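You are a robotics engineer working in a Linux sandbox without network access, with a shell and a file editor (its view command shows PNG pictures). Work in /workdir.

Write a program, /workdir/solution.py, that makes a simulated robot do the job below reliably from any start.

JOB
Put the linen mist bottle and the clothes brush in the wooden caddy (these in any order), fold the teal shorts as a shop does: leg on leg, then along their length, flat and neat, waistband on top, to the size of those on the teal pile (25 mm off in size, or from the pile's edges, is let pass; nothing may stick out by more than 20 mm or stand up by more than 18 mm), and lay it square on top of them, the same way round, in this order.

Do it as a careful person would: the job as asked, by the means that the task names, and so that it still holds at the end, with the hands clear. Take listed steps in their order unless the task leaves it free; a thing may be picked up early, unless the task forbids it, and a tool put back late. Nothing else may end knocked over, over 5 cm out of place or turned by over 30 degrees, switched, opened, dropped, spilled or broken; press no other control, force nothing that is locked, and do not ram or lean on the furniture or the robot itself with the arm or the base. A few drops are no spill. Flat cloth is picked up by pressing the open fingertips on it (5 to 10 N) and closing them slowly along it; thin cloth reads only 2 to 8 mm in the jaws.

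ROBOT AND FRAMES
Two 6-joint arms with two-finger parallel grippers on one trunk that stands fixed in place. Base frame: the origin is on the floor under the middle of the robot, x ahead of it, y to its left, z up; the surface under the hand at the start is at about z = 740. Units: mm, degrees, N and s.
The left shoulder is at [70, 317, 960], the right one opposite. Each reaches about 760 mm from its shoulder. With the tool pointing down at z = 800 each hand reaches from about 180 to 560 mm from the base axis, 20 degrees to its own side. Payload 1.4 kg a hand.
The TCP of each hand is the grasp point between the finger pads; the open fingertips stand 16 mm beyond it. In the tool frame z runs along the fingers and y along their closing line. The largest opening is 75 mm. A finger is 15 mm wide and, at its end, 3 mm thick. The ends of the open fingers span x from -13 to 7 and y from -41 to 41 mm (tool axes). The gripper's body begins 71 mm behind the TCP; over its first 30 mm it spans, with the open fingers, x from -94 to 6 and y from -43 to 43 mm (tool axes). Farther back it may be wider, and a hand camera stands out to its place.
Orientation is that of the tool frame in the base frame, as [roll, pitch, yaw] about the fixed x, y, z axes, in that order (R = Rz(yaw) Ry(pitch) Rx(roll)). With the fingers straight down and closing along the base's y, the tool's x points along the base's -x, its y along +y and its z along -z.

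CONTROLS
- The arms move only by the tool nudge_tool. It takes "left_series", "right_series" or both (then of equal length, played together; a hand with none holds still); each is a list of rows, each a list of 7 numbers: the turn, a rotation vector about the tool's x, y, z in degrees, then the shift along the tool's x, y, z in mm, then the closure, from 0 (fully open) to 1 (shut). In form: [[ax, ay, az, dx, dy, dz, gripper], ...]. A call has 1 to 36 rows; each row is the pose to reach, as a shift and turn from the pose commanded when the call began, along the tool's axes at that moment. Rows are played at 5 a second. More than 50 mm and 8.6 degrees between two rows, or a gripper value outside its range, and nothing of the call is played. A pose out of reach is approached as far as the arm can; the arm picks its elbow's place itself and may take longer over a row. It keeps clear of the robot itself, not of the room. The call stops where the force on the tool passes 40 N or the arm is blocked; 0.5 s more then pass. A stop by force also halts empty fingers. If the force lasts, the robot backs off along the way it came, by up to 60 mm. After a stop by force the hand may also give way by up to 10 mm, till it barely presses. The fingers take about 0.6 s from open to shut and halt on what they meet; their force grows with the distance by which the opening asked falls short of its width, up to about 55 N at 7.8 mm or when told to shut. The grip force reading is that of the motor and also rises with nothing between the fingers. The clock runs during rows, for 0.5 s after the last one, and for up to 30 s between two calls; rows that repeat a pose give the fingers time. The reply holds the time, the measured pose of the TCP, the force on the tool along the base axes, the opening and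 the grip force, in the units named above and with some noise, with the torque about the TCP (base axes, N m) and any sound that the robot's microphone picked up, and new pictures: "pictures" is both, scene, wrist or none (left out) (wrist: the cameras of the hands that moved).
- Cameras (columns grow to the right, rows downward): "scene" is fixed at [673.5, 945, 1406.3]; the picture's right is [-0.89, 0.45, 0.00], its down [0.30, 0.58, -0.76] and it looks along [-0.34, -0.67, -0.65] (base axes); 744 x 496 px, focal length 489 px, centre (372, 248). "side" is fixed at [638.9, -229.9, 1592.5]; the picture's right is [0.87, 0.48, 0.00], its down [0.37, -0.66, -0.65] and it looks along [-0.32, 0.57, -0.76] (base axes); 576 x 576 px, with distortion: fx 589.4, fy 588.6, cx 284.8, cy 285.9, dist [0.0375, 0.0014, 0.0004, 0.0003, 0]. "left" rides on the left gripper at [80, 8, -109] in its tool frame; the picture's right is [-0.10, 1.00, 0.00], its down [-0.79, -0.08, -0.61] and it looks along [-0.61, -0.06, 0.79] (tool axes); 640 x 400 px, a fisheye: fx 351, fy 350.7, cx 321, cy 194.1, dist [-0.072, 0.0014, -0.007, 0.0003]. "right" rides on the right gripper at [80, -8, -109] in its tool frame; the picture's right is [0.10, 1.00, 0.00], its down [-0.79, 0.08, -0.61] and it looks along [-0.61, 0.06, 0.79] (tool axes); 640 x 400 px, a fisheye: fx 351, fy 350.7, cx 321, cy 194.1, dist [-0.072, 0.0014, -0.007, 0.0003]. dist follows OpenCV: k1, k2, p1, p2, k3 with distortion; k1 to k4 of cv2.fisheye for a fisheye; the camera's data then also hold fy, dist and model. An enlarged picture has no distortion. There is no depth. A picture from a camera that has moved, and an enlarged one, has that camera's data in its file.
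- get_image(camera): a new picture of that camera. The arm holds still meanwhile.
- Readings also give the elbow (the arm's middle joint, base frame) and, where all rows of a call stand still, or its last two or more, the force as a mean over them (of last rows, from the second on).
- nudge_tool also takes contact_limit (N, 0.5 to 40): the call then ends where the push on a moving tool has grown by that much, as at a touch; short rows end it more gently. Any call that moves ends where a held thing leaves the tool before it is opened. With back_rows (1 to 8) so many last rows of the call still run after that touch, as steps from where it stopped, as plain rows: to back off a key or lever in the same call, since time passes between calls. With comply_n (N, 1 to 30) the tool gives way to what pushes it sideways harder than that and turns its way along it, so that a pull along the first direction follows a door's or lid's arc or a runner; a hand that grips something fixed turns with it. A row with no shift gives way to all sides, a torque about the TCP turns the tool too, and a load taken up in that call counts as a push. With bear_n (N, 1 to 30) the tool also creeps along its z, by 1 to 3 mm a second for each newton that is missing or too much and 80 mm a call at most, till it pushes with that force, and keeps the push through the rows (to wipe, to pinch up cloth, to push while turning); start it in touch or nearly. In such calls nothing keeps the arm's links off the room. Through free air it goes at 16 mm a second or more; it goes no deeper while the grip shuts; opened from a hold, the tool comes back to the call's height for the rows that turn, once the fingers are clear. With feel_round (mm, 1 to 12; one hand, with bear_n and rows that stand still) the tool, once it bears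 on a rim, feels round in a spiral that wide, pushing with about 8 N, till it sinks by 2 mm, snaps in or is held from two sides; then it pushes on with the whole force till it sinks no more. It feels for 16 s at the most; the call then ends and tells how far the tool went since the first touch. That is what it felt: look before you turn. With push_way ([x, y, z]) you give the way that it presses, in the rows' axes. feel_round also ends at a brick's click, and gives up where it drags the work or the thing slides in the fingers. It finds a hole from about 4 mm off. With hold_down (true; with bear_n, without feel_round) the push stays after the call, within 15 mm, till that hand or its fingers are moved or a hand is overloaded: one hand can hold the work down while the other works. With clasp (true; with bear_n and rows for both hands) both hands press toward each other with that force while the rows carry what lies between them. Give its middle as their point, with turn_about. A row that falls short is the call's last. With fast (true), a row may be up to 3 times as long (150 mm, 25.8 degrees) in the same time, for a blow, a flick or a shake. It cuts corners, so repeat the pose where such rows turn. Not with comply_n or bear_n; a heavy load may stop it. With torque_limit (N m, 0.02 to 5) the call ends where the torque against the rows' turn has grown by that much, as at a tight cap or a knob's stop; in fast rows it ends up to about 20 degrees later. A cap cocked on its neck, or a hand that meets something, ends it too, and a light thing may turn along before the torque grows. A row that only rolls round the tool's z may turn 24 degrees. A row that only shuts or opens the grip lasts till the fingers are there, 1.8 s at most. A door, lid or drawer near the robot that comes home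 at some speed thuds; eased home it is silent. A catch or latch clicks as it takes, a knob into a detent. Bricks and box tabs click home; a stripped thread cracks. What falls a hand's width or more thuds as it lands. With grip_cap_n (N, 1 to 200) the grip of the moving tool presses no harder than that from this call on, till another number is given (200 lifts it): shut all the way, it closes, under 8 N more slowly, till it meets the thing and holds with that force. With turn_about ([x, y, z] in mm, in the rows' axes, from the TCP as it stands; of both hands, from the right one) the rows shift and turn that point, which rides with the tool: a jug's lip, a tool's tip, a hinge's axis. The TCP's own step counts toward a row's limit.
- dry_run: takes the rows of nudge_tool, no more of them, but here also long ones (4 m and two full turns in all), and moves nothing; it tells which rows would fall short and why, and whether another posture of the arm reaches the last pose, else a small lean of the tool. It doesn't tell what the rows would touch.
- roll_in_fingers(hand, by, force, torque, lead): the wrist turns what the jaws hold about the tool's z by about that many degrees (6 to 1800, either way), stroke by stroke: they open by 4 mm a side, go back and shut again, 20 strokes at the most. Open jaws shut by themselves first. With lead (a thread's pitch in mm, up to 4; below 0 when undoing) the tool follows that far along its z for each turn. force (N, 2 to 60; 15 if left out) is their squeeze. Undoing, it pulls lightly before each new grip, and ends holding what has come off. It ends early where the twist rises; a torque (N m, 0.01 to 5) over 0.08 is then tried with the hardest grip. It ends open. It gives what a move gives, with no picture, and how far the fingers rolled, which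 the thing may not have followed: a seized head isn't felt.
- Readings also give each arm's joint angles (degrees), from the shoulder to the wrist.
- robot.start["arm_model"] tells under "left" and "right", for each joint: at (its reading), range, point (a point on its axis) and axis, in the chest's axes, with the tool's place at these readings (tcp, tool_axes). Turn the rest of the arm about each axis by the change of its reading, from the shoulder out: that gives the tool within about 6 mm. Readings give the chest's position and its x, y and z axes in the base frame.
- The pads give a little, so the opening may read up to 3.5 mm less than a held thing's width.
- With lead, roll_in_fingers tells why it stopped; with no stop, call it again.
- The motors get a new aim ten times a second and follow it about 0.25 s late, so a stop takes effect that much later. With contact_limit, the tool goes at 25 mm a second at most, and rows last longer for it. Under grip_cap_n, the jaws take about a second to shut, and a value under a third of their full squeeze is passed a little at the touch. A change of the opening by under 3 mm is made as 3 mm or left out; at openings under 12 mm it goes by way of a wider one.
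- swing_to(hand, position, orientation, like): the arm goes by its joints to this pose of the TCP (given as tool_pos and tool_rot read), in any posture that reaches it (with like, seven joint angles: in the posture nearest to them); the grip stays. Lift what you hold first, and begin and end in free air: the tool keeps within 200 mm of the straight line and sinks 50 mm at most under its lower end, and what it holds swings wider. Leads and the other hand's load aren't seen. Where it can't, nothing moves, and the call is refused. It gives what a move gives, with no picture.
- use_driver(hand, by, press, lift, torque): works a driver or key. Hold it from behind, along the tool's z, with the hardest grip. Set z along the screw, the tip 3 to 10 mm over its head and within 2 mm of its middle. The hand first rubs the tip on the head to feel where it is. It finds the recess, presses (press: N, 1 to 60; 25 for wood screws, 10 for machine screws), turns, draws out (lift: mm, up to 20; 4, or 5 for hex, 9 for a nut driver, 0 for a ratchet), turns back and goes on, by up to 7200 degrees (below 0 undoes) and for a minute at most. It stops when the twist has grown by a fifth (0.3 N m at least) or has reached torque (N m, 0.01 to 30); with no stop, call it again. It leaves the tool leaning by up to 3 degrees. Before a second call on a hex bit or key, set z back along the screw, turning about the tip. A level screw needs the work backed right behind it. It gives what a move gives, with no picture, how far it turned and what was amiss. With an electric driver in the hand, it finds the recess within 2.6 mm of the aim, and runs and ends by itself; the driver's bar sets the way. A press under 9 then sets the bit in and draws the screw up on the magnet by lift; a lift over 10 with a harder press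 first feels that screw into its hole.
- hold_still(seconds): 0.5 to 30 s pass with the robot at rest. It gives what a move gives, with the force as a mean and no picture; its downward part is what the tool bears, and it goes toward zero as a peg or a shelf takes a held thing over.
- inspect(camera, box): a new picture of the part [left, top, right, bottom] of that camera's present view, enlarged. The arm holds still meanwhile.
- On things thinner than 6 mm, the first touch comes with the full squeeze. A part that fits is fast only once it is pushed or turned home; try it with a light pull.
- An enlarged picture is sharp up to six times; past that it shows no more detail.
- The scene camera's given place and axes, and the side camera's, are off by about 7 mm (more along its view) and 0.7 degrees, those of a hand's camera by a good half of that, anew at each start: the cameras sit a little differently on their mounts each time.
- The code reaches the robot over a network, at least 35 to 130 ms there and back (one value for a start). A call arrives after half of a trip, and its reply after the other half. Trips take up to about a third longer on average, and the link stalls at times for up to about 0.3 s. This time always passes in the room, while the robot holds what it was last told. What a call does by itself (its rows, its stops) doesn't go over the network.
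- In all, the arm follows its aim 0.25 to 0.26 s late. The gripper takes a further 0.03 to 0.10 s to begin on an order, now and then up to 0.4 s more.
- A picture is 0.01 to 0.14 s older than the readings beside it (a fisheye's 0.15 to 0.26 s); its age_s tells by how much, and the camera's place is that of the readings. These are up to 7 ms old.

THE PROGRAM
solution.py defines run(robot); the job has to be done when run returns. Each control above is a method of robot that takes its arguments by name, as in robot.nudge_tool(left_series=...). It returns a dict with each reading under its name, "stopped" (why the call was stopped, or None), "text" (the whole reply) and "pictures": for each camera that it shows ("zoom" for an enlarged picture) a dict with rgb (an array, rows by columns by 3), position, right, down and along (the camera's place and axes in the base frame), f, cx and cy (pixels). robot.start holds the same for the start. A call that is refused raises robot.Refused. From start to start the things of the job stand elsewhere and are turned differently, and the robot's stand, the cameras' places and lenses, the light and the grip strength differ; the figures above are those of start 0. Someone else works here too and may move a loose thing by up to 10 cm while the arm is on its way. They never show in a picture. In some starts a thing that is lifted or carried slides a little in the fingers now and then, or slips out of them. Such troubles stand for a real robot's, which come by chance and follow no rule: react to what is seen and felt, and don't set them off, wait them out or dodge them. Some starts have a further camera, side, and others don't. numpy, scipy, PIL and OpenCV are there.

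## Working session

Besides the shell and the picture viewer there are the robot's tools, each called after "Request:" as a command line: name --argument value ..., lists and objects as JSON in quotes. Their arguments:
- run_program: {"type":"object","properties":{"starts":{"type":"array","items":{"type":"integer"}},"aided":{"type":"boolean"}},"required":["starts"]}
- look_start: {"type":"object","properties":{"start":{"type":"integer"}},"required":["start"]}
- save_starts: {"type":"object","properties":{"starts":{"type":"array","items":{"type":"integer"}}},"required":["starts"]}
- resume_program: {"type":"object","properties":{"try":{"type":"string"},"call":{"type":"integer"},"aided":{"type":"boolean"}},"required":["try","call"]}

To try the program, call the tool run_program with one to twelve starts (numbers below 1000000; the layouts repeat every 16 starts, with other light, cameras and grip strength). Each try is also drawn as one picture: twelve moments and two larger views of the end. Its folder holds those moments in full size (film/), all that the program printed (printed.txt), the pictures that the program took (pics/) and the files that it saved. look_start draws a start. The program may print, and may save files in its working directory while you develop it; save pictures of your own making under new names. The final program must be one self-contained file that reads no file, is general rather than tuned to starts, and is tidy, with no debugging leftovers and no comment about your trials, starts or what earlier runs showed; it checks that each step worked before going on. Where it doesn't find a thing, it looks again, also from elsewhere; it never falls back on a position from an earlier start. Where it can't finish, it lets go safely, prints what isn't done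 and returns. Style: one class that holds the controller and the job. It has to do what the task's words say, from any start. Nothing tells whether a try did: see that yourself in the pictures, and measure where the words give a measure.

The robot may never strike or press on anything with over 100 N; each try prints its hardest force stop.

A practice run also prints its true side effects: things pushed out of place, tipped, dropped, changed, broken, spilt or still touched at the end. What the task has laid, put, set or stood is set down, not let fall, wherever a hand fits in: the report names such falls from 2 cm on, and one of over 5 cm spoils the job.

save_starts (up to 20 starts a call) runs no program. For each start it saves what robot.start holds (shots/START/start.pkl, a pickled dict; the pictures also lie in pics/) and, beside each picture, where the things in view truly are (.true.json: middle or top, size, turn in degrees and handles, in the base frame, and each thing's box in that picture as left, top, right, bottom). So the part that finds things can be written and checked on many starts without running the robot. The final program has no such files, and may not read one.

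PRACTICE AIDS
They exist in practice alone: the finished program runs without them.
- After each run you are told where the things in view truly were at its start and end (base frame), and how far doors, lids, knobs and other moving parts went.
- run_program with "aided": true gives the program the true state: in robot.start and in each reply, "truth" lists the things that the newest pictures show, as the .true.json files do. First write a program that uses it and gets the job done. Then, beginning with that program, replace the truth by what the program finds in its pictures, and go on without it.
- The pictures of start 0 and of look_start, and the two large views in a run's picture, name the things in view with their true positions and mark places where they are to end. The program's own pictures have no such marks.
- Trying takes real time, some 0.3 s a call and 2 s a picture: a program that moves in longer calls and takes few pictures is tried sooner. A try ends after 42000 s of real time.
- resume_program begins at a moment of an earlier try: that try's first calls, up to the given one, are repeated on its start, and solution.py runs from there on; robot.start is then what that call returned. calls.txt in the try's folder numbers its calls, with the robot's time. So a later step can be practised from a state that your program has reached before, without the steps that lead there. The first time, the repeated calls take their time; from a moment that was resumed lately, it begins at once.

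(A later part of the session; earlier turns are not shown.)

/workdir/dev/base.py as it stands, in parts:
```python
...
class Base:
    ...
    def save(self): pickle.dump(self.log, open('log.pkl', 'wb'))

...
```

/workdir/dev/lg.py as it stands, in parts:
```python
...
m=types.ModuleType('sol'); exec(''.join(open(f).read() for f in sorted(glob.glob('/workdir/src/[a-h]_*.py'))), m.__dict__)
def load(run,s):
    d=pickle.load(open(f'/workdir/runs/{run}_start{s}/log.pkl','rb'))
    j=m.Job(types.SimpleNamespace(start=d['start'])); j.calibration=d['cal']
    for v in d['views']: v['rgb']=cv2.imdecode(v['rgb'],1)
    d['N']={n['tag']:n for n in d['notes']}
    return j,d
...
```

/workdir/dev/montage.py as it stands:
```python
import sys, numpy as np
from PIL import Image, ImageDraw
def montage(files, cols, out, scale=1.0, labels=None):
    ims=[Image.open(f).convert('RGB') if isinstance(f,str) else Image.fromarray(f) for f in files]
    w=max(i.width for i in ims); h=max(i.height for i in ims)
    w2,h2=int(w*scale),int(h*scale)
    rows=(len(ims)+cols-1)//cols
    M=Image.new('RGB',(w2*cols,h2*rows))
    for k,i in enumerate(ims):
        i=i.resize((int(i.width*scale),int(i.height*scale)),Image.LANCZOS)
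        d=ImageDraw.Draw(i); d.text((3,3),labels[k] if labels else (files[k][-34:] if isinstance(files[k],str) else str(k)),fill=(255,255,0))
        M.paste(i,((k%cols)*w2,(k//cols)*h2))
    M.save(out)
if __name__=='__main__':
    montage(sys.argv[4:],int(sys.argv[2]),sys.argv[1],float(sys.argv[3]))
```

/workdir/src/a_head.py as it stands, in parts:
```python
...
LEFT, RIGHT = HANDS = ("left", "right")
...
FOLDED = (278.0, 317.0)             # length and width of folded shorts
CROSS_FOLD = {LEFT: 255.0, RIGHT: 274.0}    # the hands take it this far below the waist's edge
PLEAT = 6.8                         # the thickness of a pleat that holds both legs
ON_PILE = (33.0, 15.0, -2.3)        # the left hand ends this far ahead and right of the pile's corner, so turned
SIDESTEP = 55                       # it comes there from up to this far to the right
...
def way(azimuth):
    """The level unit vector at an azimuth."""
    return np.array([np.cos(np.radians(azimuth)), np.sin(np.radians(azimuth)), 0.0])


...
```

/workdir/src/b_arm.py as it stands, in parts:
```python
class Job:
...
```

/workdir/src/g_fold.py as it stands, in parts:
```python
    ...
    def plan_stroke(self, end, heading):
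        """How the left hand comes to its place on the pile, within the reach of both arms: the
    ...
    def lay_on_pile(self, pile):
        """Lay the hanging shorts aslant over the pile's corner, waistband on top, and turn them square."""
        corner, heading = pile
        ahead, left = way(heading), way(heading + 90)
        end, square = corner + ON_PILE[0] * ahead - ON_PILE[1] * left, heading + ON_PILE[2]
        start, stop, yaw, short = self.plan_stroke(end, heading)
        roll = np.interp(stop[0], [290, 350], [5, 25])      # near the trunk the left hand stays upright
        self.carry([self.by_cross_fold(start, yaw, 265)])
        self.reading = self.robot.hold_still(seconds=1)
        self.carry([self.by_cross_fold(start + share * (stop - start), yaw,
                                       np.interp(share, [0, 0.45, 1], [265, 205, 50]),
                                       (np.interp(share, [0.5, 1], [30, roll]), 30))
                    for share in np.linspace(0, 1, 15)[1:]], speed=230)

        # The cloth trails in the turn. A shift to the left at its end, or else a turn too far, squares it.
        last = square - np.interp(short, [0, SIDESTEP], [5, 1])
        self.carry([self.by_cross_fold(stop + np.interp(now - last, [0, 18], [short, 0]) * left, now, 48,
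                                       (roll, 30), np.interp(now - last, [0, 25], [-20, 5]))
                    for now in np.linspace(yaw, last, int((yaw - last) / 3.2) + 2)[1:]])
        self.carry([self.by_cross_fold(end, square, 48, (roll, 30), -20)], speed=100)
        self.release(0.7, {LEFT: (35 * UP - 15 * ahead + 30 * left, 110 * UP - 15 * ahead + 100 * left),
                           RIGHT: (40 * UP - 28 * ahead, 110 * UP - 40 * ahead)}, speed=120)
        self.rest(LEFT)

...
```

```bash
cd /workdir; cat > dev/ends066.py <<'E'
E={163:([[653,-564,773],[628,-557,773],[711,-453,791],[717,-444,779],[695,-259,778]],(582,-428,-83)),
167:([[447,-561,773],[434,-554,774],[567,-453,795],[575,-444,773],[596,-265,781]],(429,-400,-99)),
174:([[578,-539,774],[558,-531,774],[677,-474,788],[686,-461,777],[735,-287,778]],(565,-398,-108)),
2002:([[472,-563,771],[449,-571,769],[538,-448,792],[541,-446,775],[536,-260,778]],(404,-412,-85)),
3009:([[542,-560,771],[526,-562,773],[603,-435,789],[605,-431,776],[565,-245,778]],(463,-418,-80)),
4805:([[523,-566,774],[507,-567,773],[622,-474,790],[626,-467,775],[654,-283,779]],(497,-414,-99)),
5003:([[487,-590,768],[478,-591,773],[553,-502,791],[563,-496,775],[568,-309,778]],(428,-436,-91)),
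6000:([[591,-569,771],[577,-558,774],[687,-467,792],[691,-458,777],[714,-275,779]],(556,-411,-100)),
7208:([[574,-562,785],[563,-563,774],[645,-439,791],[646,-432,775],[625,-244,778]],(498,-414,-84)),
8009:([[560,-539,769],[541,-544,773],[597,-401,790],[598,-397,777],[542,-218,775]],(457,-409,-78)),
9610:([[439,-574,774],[424,-566,773],[532,-464,791],[536,-459,778],[538,-271,780]],(401,-417,-93)),
12012:([[581,-531,773],[573,-532,773],[659,-419,781],[667,-388,779],[639,-226,790]],(528,-382,-83))}
E
cat runs/066_start*/printed.txt; cd dev; python3 t34.py 066; cat t23.py; cat lg.py
```

```text
163 hem [193, -302] [169, -292] waist [264, -199] [271, -191] neck [272, -5]
167 hem [182, -315] [168, -310] waist [284, -189] [290, -179] neck [283, 1]
174 hem [195, -289] [173, -287] waist [269, -196] [274, -181] neck [266, 0]
2002 hem [194, -315] [170, -321] waist [269, -206] [273, -204] neck [284, -19]
3009 hem [192, -312] [176, -311] waist [274, -200] [277, -196] neck [269, -6]
4805 hem [188, -305] [173, -308] waist [272, -198] [275, -191] neck [274, -5]
5003 hem [201, -311] [192, -313] waist [265, -222] [275, -216] neck [277, -29]
6000 hem [201, -308] [185, -300] waist [278, -191] [280, -181] neck [271, 3]
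7208 hem [199, -314] [188, -313] waist [283, -199] [284, -192] neck [283, -3]
8009 hem [213, -307] [193, -308] waist [278, -180] [279, -176] neck [262, 11]
9610 hem [185, -313] [170, -306] waist [272, -199] [276, -193] neck [268, -6]
12012 hem [173, -313] [165, -313] waist [265, -211] [276, -181] neck [268, -17]
from lg import *
from scipy import ndimage as nd
run=sys.argv[1]; ims=[];lab=[]
for s in map(int,sys.argv[2].split(',')):
    j,d=load(run,s); n=d['N']['end']; V=d['views'][n['views']-3:n['views']]
    p=max(n['truth']['folded teal shorts'],key=lambda p:p['centre'][2]); h=(p['yaw']+180)%180-90; c=m.at_level(p['centre'],0)-139*m.way(h)+158.5*m.way(h+90)
    X,Y=np.meshgrid(np.arange(310,-30,-1.),np.arange(30,-340,-1.),indexing='ij'); G=c+X[...,None]*m.way(h)+Y[...,None]*m.way(h+90)
    H=[]
    for v in V:
        g=np.log(v['rgb'].astype('f4')[...,1:].sum(-1)+10); t=j.colours(v)['teal'][0]; H.append((np.clip(nd.gaussian_filter(g,1)-nd.gaussian_filter(g,4),-.02,.02)*nd.binary_erosion(t,iterations=4)).astype('f4'))
    Z=np.arange(760,822,1.5); S=[]
    for z in Z:
        G[...,2]=z; W=[cv2.remap(hh,j.project(v,G),None,cv2.INTER_LINEAR) for hh,v in zip(H,V)]; B=lambda a:cv2.GaussianBlur(a,(0,0),6)
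        S.append(sum(B(W[a]*W[b])/np.sqrt(B(W[a]**2)*B(W[b]**2)+1e-12) for a,b in ((0,1),(0,2),(1,2))))
    S=np.array(S); D=Z[S.argmax(0)]; im=cv2.applyColorMap(np.clip((D-765)*255/45,0,255).astype('u1'),cv2.COLORMAP_JET)[...,::-1].copy(); im[S.max(0)<.5]=0
    ims.append(im); lab.append(f"{s} top {n['truth']['teal shorts'][0]['top_z']}")
montage(ims,3,'m2.png',1,lab)
import pickle, types, sys, glob, numpy as np, cv2
from montage import montage
np.set_printoptions(suppress=True,linewidth=200)
m=types.ModuleType('sol'); exec(''.join(open(f).read() for f in sorted(glob.glob('/workdir/src/[a-h]_*.py'))), m.__dict__)
def load(run,s):
    d=pickle.load(open(f'/workdir/runs/{run}_start{s}/log.pkl','rb'))
    j=m.Job(types.SimpleNamespace(start=d['start'])); j.calibration=d['cal']
    for v in d['views']: v['rgb']=cv2.imdecode(v['rgb'],1)
    d['N']={n['tag']:n for n in d['notes']}
    return j,d
def starts(run): return sorted(int(p.split('start')[1]) for p in glob.glob(f'/workdir/runs/{run}_start*'))
def up(v): return v['rgb'][::-1,::-1].copy()
def top(j,V,z,x0,x1,y0,y1,org=None,head=0,sc=1):
    "top view, x up, y left; best view per pixel"
    X,Y=np.meshgrid(np.arange(x1,x0,-1/sc),np.arange(y1,y0,-1/sc),indexing='ij')
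    G=(0 if org is None else m.at_level(org,0))+X[...,None]*m.way(head)+Y[...,None]*m.way(head+90); G[...,2]=z
    out=np.zeros((*X.shape,3),np.uint8); best=np.full(X.shape,1e9)
    for v in V:
        px=j.project(v,G); im=cv2.remap(v['rgb'],px,None,cv2.INTER_LINEAR)
        ok=cv2.remap((~j.colours(v)['wood'][1]|j.colours(v)['teal'][0]|(v['rgb'].max(-1)>100)).astype(np.uint8),px,None,cv2.INTER_NEAREST)>0
        c=j.camera(v)[0]; dd=np.linalg.norm((G-c)[...,:2],axis=-1)/(c[2]-z)+100*~ok
        k=dd<best; out[k]=im[k]; best[k]=dd[k]
    return out
if __name__=='__main__':
    j,d=load(sys.argv[1],sys.argv[2]); a,b=map(int,sys.argv[3:5]); V=[v for v in d['views'] if a<=v['call']<=b]
    montage([up(v) for v in V],int(sys.argv[5]),'m2.png',float(sys.argv[6]),[f"{v['call']} {v['stage']}" for v in V])
```

View /workdir/dev/m2.png

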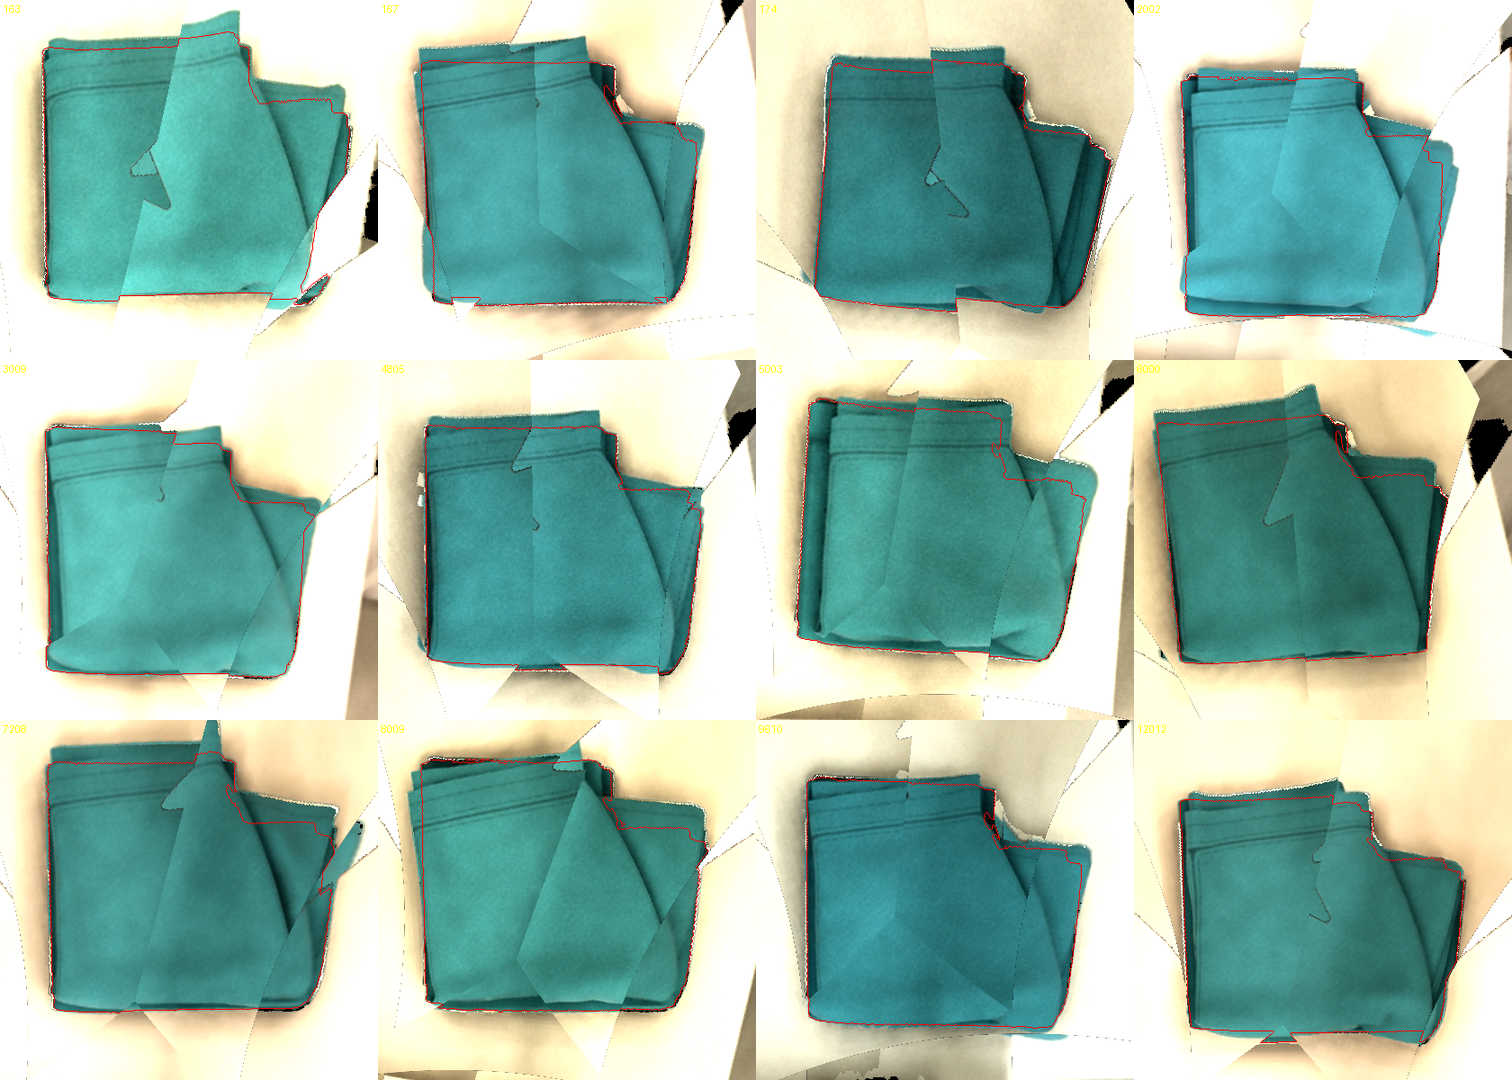

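```bash
cd /workdir/dev; ls ../runs/061_start96 ../runs/060_start* -d; ls ../runs/061_start96; cat > t35.py <<'E'
from lg import *
import importlib
j=m.Job(types.SimpleNamespace(start=pickle.load(open('/workdir/shots/4/start.pkl','rb')))); j.span=250
rows=[]
for run in sys.argv[1:]:
    for s,(pts,(x,y,yaw)) in importlib.import_module('ends'+run).E.items():
        h=yaw+90; c=np.array([x,y,0.])-139*m.way(h)+158.5*m.way(h+90)
        uv=np.array([[(q-c)@m.way(h),(q-c)@m.way(h+90)] for q in np.array(pts,float)])+([1,2] if run=='064' else 0)
        end=c+33*m.way(h)-15*m.way(h+90); a,b,yw,sh=j.plan_stroke(end,h)
        rows.append((s%16,s,h,*c[:2],np.linalg.norm((end-j.arms['left']['points'][0])[:2]),np.linalg.norm(a-b),yw-h,sh,uv[0,0],uv[1,0],min(uv[0,1],uv[1,1]),uv[2:4,0].max(),uv[2:4,1].mean(),*uv[4]))
R=np.array(sorted(rows)); np.save('R.npy',R)
print('lay start head cx cy reach stroke slant short | hem0u hem1u hemv waistu waistv necku neckv')
for r in R: print(' '.join(f'{v:5.0f}' for v in r), '  w',round(r[-1]-r[11]),' mid',round((r[-1]+r[11])/2+158.5))
print(R.mean(0).round(1),R.std(0).round(1))
E
python3 t35.py 064 065 066; ls ../runs/066_start174/pics | tail -14; cat ../runs/066_start174/pics/$(ls ../runs/066_start174/pics | grep json | tail -1)
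```

```text
../runs/060_start80
../runs/060_start81
../runs/060_start83
../runs/060_start84
../runs/060_start85
../runs/060_start86
../runs/060_start87
../runs/060_start92
../runs/060_start94
../runs/061_start96
calls.txt
film.png
log.pkl
log.txt
printed.txt
solution.py
lay start head cx cy reach stroke slant short | hem0u hem1u hemv waistu waistv necku neckv
    0   128   -10   447  -231   691   260    54    55   204   192  -310   285  -198   281   -12   w 298  mid -2
    0   144   -10   447  -231   691   260    54    55   198   179  -310   276  -184   261     7   w 317  mid 7
    0  6000   -10   447  -231   691   260    54    55   201   185  -308   280  -186   271     3   w 311  mid 6
    1   129    10   299  -286   655   290    30    55   192   179  -308   279  -213   283   -25   w 282  mid -8
    1   145    10   299  -286   655   290    30    55   179   168  -318   280  -201   276    -9   w 309  mid -5
    1  3009    10   299  -286   655   290    30    55   192   176  -312   277  -198   269    -6   w 306  mid 0
    2   130     5   252  -266   621   290    30    55   184   162  -328   284  -193   278    -7   w 321  mid -9
    2   146     5   252  -267   622   290    30    55   192   167  -323   286  -179   273     9   w 332  mid 2
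    2  2002     5   252  -266   621   290    30    55   194   170  -321   273  -205   284   -19   w 302  mid -11
    3   131     7   424  -288   719   290    54    25   182   119  -304   275  -181   267     8   w 312  mid 11
    3   147     7   424  -288   719   290    54    25   201   182  -295   275  -187   269     5   w 300  mid 13
    3   163     7   425  -288   719   290    54    25   193   169  -302   271  -195   272    -5   w 298  mid 5
    4   132    14   387  -262   674   290    30    55   194   173  -316   285  -202   288   -13   w 303  mid -6
    4   148    14   387  -262   674   290    30    55   195   180  -313   287  -197   281    -7   w 306  mid -2
    5   133    -9   385  -236   659   290    45    55   190   175  -312   279  -180   263    10   w 321  mid 8
    5  4805    -9   385  -236   659   290    45    55   188   173  -308   275  -194   274    -5   w 303  mid 2
    6   150     2   393  -246   669   290    36    55   187   183  -305   281  -188   269    -2   w 303  mid 5
    7   135    -9   317  -222   613   290    30    55   183   168  -314   279  -193   269   -10   w 304  mid -3
    7   151    -9   317  -222   613   290    30    55   176   157  -324   276  -206   281   -13   w 310  mid -10
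    7   167    -9   317  -222   613   290    30    55   182   168  -315   290  -184   283     1   w 316  mid 2
    8   136     6   344  -271   664   290    30    55   206   190  -312   278  -187   267     4   w 316  mid 5
    8  7208     6   343  -271   663   290    30    55   199   188  -314   284  -195   283    -3   w 311  mid 0
    9   137    12   288  -283   647   290    30    55   185   178  -323   271  -212   275   -21   w 302  mid -13
    9   153    12   288  -283   647   290    30    55   201   195  -307   275  -193   269   -17   w 289  mid -4
    9  8009    12   288  -283   647   290    30    55   213   193  -308   279  -178   262    11   w 319  mid 10
   10   138    -3   270  -251   618   290    30    55   171   156  -322   288  -204   290   -18   w 303  mid -12
   10  9610    -3   270  -251   618   290    30    55   185   170  -313   276  -196   268    -6   w 308  mid -1
   11   155    -1   292  -275   647   290    30    55   183   161  -320   268  -206   266   -16   w 304  mid -10
   11  5003    -1   292  -275   647   290    30    55   201   192  -313   275  -219   277   -29   w 284  mid -12
   12   140     7   371  -241   651   290    30    55   187   167  -307   276  -198   277    -8   w 299  mid 1
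   12 12012     7   371  -242   652   290    30    55   173   165  -313   276  -196   268   -17   w 296  mid -7
   13   157     4   378  -259   671   290    33    55   183   169  -320   276  -200   269    -8   w 312  mid -6
   14   142   -18   482  -204   693   230    60    55   187   176  -297   265  -183   258     6   w 303  mid 13
   14   158   -18   481  -204   693   230    60    55   190   172  -305   283  -189   279     2   w 306  mid 7
   14   174   -18   482  -204   693   230    60    55   195   173  -289   274  -189   266    -0   w 288  mid 14
   15   159    -3   348  -226   631   290    30    55   194   176  -306   287  -186   283     0   w 306  mid 6
[   6.7 1710.7    0.6  353.8 -254.   658.8  282.5   37.6   52.5  190.5  173.4 -311.4  278.4 -194.3  273.5   -5.8] [   4.6 3096.3    9.5   69.8   26.4   30.7   17.9   11.3    8.3    9.1   13.5    8.3    5.7    9.9    7.9   10.2]
225_right.json
225_right.png
228_right.json
228_right.png
231_right.json
231_right.png
235_right.json
235_right.png
318_right.json
318_right.png
321_right.json
321_right.png
324_right.json
324_right.png
{"position": [365.9, -526.0, 1086.2], "right": [-0.935, 0.3545, -0.0067], "down": [0.2818, 0.7545, 0.5927], "along": [0.2151, 0.5524, -0.8054], "f": 351.0, "cx": 321.0, "cy": 194.1, "fy": 350.7, "dist": [-0.072, 0.0014, -0.007, 0.0003], "model": "fisheye", "age_s": 0.217}
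```

```bash
cd /workdir; diff -r src src_065 && echo same; cat dev/mk2.sh; cat dev/tail.py; cat dev/var.py; ls dev/t3*.py; cat dev/t32.py
```

```text
same
#!/bin/bash
cd /workdir; cat src/[a-h]_*.py "${@:-dev/tail.py}" > solution.py; python3 -m py_compile solution.py && wc -l solution.py


import types, sys, os, pickle, time, traceback, re
np.set_printoptions(suppress=True, linewidth=200)
P = {}
START = int(os.getcwd().split('start')[-1]) if 'start' in os.getcwd() else 0


class Dev(Job):
    def __init__(self, robot):
        super().__init__(types.SimpleNamespace(start=robot.start, Refused=robot.Refused))
        self.w0 = time.time(); self.views = []; self.trail = []; self.notes = []; self.truth = {}; self.calls = 0; self.stage = 'start'
        self.seen(robot.start); self.calls = 0
        for name in ('get_image', 'nudge_tool', 'swing_to', 'hold_still', 'dry_run', 'inspect'):
            setattr(self.robot, name, self.wrap(name, getattr(robot, name, None)))

    def wrap(self, name, f):
        def call(**k):
            try: r = f(**k)
            except self.robot.Refused as e:
                print('  REFUSED', self.calls, self.stage, name, str(e)[:200]); raise
            self.seen(r); return r
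        return call

    def seen(self, reply):
        self.calls += 1
        things = reply.get('truth') or []
        if reply.get('pictures'):
            for name in {t['name'] for t in things}:
                new = [t for t in things if t['name'] == name]; old = self.truth.get(name); self.truth[name] = new
                c = lambda t: np.array(t.get('centre', t.get('top')))
                if old and name != 'teal shorts' and len(old) == len(new) and np.linalg.norm(c(old[0]) - c(new[0])) > 8: print('  MOVED', self.calls, name, c(old[0]), c(new[0]), new[0].get('yaw'), new[0].get('tilt'))
        if reply.get('stopped'): print('  STOP', self.calls, self.stage, reply['stopped'][:60])
        for k in reply:
            if 'out of reach' in k: print('  SHORT', self.calls, self.stage, k[:5], reply[k][:150])
        if 'left_tool_pos' in reply: self.trail.append((self.calls, {k: v for k, v in reply.items() if k not in ('pictures', 'truth', 'text', 'arm_model')}))

    def view(self, hand):
        v = super().view(hand)
        self.views.append(dict(v, rgb=cv2.imencode('.png', v['rgb'])[1], stage=self.stage, call=self.calls))
        return v

    def note(self, tag, *hands):
        self.stage = tag
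        for h in hands: self.view(h)
        r = self.reading
        self.notes.append(dict(tag=tag, call=self.calls, truth=dict(self.truth), pose={h: self.pose(h) for h in HANDS}, goal=dict(self.goal), ordered=dict(self.ordered), gap={h: self.gap(h) for h in HANDS}, views=len(self.views)))
        print(tag, self.calls, 't', round(r['t']), 'w', round(time.time() - self.w0), *[f"{h[0]}{self.pose(h)[0].round().astype(int)} {self.gap(h)}/{r[h + '_gripper_force']:.0f} e{turn_vector(self.goal[h][1].T @ self.pose(h)[1]).round().astype(int)}" for h in HANDS])

    def peek(self):
        self.robot.get_image(camera='scene'); self.tell()

    def tell(self):
        t = self.truth['teal shorts'][0]; print('TRUE', np.round(t['own_corners']).astype(int).tolist(), t['neck'], t['top_z'])

    def tellp(self, tag=''):
        t = self.truth['teal shorts'][0]; ps = self.truth['folded teal shorts']; p = max(ps, key=lambda p: p.get('centre', p.get('top'))[2])
        h = (p['yaw'] + 90 + 90) % 180 - 90; c = at_level(p.get('centre', p.get('top')), 0) - 139 * way(h) + 158.5 * way(h + 90)
        f = lambda q: [round((q - c) @ way(h)), round((q - c) @ way(h + 90)), round(q[2])]
        print('UV', tag, 'hem', *[f(np.array(q)) for q in t['own_corners'][:2]], 'waist', *[f(np.array(q)) for q in t['own_corners'][2:]], 'neck', f(np.array(t['neck'])), 'top', t['top_z'], *(['C'] + [f(np.array(q)) for q in t['corners']] if tag == 'end' else []), 'pile', c[:2].round(), round(h, 1))

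    def carry(self, stations, **k):
        super().carry(stations, **k)
        tag = self.tags.pop(0) if self.tags else None
        if tag in ('laid2', 'swung', 'turned'): self.robot.get_image(camera='right')
        if tag: self.note(tag)
        if tag in ('laid2', 'swung', 'turned') and self.truth: self.tellp(tag)

    def take_cloth(self, hand, *a):
        try: super().take_cloth(hand, *a)
        finally: self.note('pleat' if a[1] < 0.1 else 'pinch')

    def pinch(self, hand, force):
        super().pinch(hand, force); print('   pinched', hand, force, self.gap(hand), self.reading[hand + '_gripper_force'])

    def fold_leg_on_leg(self):
        self.note('stowed'); self.tags = [None, 'both', None, 'hang', 'laid']; super().fold_leg_on_leg()

    def cloth_moved(self, *a):
        r = super().cloth_moved(*a); self.note('last'); print('   cloth moved', r); return r

    def search(self, name, *a):
        r = super().search(name, *a); self.note(name.split()[-1])
        print('   found', name, np.round(np.hstack(r[0][:2] if len(r[0]) == 3 else r[0]), 1))
        if name.endswith('leg') and self.truth: self.tell()
        return r

    def plan_stroke(self, end, heading):
        r = super().plan_stroke(end, heading); span = self.span
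        print('plan', end.round(), round(heading, 1), round(r[2] - heading), round(np.linalg.norm(r[0] - r[1])), r[3], 'span', round(span)); return r

    def lay_on_pile(self, *a):
        self.tags = ['hang2', 'laid2', 'swung', 'turned']; super().lay_on_pile(*a)

    def flatten(self, pile):
        self.tops = []
        if self.truth: self.robot.get_image(camera='right'); self.note('released'); self.tellp('released')
        super().flatten(pile); print('TOPS', *self.tops); self.tops = None

    def press(self, hand, force):
        if self.tops is not None and self.truth and P.get('tops'):
            self.robot.get_image(camera='right'); self.tops.append(f"{self.truth['teal shorts'][0]['top_z'] - 800:.0f}")
        super().press(hand, force)

    def find_overhang(self, *a):
        self.note('end')
        if self.truth: self.tellp('end')
        return super().find_overhang(*a)

    def pick_up(self, views, find, middle, *a):
        r = super().pick_up(views, find, middle, *a); self.note('picked'); print('   pick', find.__name__, middle.round(), r); return r

    def set_down(self, *a):
        r = super().set_down(*a); self.note('set'); print('   set', r, self.caddy, self.bottle); return r

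    def lower(self, tip):
        r = super().lower(tip); print('   lower', round(r, 1), self.gap(LEFT)); return r

    tags, tops = [], None

    def save(self):
        pickle.dump(dict(views=self.views, trail=self.trail, notes=self.notes, cal=self.calibration, P=P, start={k: v for k, v in self.robot.start.items() if k != 'pictures'}), open('log.pkl', 'wb'))


RESUME = {}; VAR = {}


def run(robot):
    out, sys.stdout = sys.stdout, open('log.txt', 'w', buffering=1)
    if START in RESUME:
        d = pickle.load(open(f'/workdir/runs/{RESUME[START][0]}_start{START}/log.pkl', 'rb')); n = [n for n in d['notes'] if n['tag'] == RESUME[START][1]][-1]
        class Proxy:
            start = d['start']
            def __getattr__(s, k): return getattr(robot, k)
        job = Dev(Proxy()); job.calibration = d['cal']; job.goal = dict(n['goal']); job.ordered = dict(n['ordered']); job.truth = dict(n['truth'])
        job.old = [dict(v, rgb=cv2.imdecode(v['rgb'], 1)) for v in d['views'][:n['views']]]; job.N = {n['tag']: n for n in d['notes']}
        job.reading = job.robot.hold_still(seconds=0.5)
    else:
        job = Dev(robot)
    globals().update(VAR.get(START, {}))
    try:
        job.work()
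    except Exception:
        traceback.print_exc(file=sys.stdout); print('CRASH', file=out)
    job.save(); sys.stdout = out

dev/t3.py
dev/t30.py
dev/t31.py
dev/t32.py
dev/t33.py
dev/t34.py
dev/t35.py
from lg import *
ims=[];lab=[]
for s,tags in ((99,[0,1,2,3,4,10,11,12,13,17]),(24,[8,9,12,13,14])):
    j,d=load('062',s); V=[d['views'][n['views']-1] for n in d['notes'] if '_' in n['tag']]
    for k in tags:
        v=V[k]; im=v['rgb'].copy(); kind='bottle' if 'bottle' in v['stage'] else 'wood'; mk=j.colours(v)[kind][0]
        cv2.drawContours(im,cv2.findContours(mk.astype(np.uint8),cv2.RETR_LIST,cv2.CHAIN_APPROX_NONE)[0],-1,(255,0,0),1)
        ims.append(im[::-1,::-1][:, 120:520].copy()); lab.append(f"{s} {v['stage']} {mk.sum()}")
montage(ims,5,'m2.png',0.75,lab)
```

```bash
cd /workdir; python3 - <<'E'
import glob
def sub(a,b):
    n=0
    for f in glob.glob('src/[a-h]_*.py'):
        s=open(f).read()
        if a in s: open(f,'w').write(s.replace(a,b)); n+=1
    assert n==1,a
sub("{LEFT: 255.0, RIGHT: 274.0}","{LEFT: 254.0, RIGHT: 278.0}")
sub("ON_PILE = (33.0, 15.0, -2.3)","ON_PILE = (33.0, 14.0, -2.3)")
sub("""        start, stop, yaw, short = self.plan_stroke(end, heading)
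""","""        start, stop, yaw, short = self.plan_stroke(end, heading)
        lag = min((yaw - heading - 30) / 3, short)          # a wide turn leaves the cloth farther to the left
        end, short = end - lag * left, short - lag
""")
E
dev/mk2.sh dev/tail.py dev/var.py; grep -h "UV end" runs/061_start*/log.txt runs/060_start*/log.txt | cut -c1-250 | head -24
```

```text
1177 solution.py
UV end hem [192, -324, 770] [175, -319, 773] waist [288, -188, 789] [292, -182, 772] neck [277, 6, 778] top 798.0 C [277, 6, 778] [28, -11, 788] [3, -274, 779] [192, -324, 770] pile [ 387. -262.] 14.0
UV end hem [177, -317, 773] [165, -320, 771] waist [275, -197, 789] [278, -189, 776] neck [270, -2, 780] top 799.0 C [19, -4, 788] [-3, -269, 782] [177, -317, 773] [270, -2, 780] pile [ 385. -236.] -9.0
UV end hem [192, -310, 773] [176, -296, 773] waist [273, -196, 789] [273, -202, 776] neck [267, -15, 775] top 804.0 C [264, -11, 782] [16, -13, 793] [-5, -261, 778] [192, -310, 773] pile [ 393. -246.] 2.0
UV end hem [164, -319, 777] [151, -318, 771] waist [270, -210, 791] [282, -200, 775] neck [281, -17, 781] top 795.0 C [16, -3, 784] [-14, -260, 781] [164, -319, 777] [281, -17, 781] pile [ 317. -223.] -9.0
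UV end hem [204, -305, 768] [193, -310, 773] waist [273, -210, 791] [277, -203, 777] neck [273, -15, 779] top 800.0 C [273, -15, 779] [15, -18, 791] [5, -276, 778] [204, -305, 768] pile [ 292. -275.] -1.0
UV end hem [169, -324, 770] [164, -320, 771] waist [273, -210, 792] [276, -198, 777] neck [266, -14, 782] top 800.0 C [266, -14, 782] [24, -12, 778] [-8, -272, 782] [169, -324, 770] pile [ 378. -259.] 4.0
UV end hem [195, -284, 774] [174, -277, 773] waist [255, -184, 788] [257, -159, 776] neck [236, 11, 785] top 800.0 C [-17, -9, 792] [-15, -264, 771] [195, -284, 774] [236, 11, 785] pile [ 485. -203.] -18.0
UV end hem [180, -303, 774] [171, -307, 773] waist [269, -212, 787] [280, -189, 775] neck [283, -23, 787] top 799.0 C [10, -10, 791] [-11, -263, 774] [180, -303, 774] [285, -21, 778] pile [ 348. -226.] -3.0
UV end hem [200, -313, 772] [181, -310, 774] waist [281, -189, 791] [281, -184, 775] neck [269, 4, 778] top 797.0 C [13, -11, 792] [5, -273, 781] [200, -313, 772] [269, 4, 778] pile [ 447. -231.] -10.0
UV end hem [186, -324, 770] [169, -324, 769] waist [281, -189, 790] [287, -183, 775] neck [273, 5, 780] top 798.0 C [273, 5, 780] [17, -13, 788] [-2, -271, 774] [186, -324, 770] pile [ 299. -286.] 10.0
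UV end hem [195, -315, 769] [172, -322, 765] waist [272, -198, 790] [276, -193, 775] neck [271, -5, 779] top 800.0 C [271, -5, 779] [14, -11, 784] [-7, -269, 779] [195, -315, 769] pile [ 252. -266.] 5.0
UV end hem [195, -326, 769] [173, -321, 773] waist [288, -207, 792] [288, -203, 771] neck [279, -16, 777] top 803.0 C [16, -30, 789] [-2, -280, 777] [195, -326, 769] [279, -16, 777] pile [ 447. -231.] -10.0
UV end hem [171, -319, 772] [157, -324, 766] waist [253, -215, 784] [272, -191, 779] neck [261, -22, 786] top 802.0 C [263, -15, 778] [13, -9, 784] [-21, -261, 769] [171, -319, 772] pile [ 299. -286.] 10.0
UV end hem [175, -315, 772] [158, -304, 773] waist [282, -194, 791] [283, -187, 776] neck [278, 1, 777] top 795.0 C [278, 1, 777] [26, -4, 792] [2, -267, 770] [175, -315, 772] pile [ 424. -288.] 7.0
UV end hem [193, -316, 772] [173, -316, 773] waist [281, -201, 791] [284, -195, 776] neck [279, -7, 777] top 795.0 C [279, -7, 777] [17, -6, 782] [0, -269, 782] [193, -316, 772] pile [ 387. -262.] 14.0
UV end hem [190, -318, 770] [174, -316, 773] waist [287, -180, 796] [287, -177, 777] neck [274, 13, 774] top 796.0 C [19, -7, 789] [1, -266, 777] [190, -318, 770] [274, 13, 774] pile [ 385. -236.] -9.0
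UV end hem [189, -309, 774] [168, -317, 773] waist [269, -211, 784] [271, -187, 778] neck [270, -16, 786] top 801.0 C [270, -16, 786] [14, -12, 788] [-12, -272, 775] [189, -309, 774] pile [ 393. -246.] 2.0
UV end hem [173, -320, 774] [152, -320, 770] waist [270, -195, 795] [276, -188, 779] neck [274, -1, 780] top 800.0 C [19, -1, 787] [-14, -253, 772] [173, -320, 774] [274, -1, 780] pile [ 317. -222.] -9.0
UV end hem [172, -322, 776] [159, -313, 773] waist [271, -198, 790] [275, -192, 777] neck [270, -3, 779] top 799.0 C [270, -3, 779] [15, -5, 790] [-14, -263, 771] [172, -322, 776] pile [ 371. -241.] 7.0
UV end hem [179, -302, 774] [168, -298, 773] waist [267, -184, 796] [270, -179, 778] neck [263, 8, 778] top 799.0 C [5, -6, 796] [-7, -264, 781] [179, -302, 774] [263, 8, 778] pile [ 482. -204.] -18.0
```

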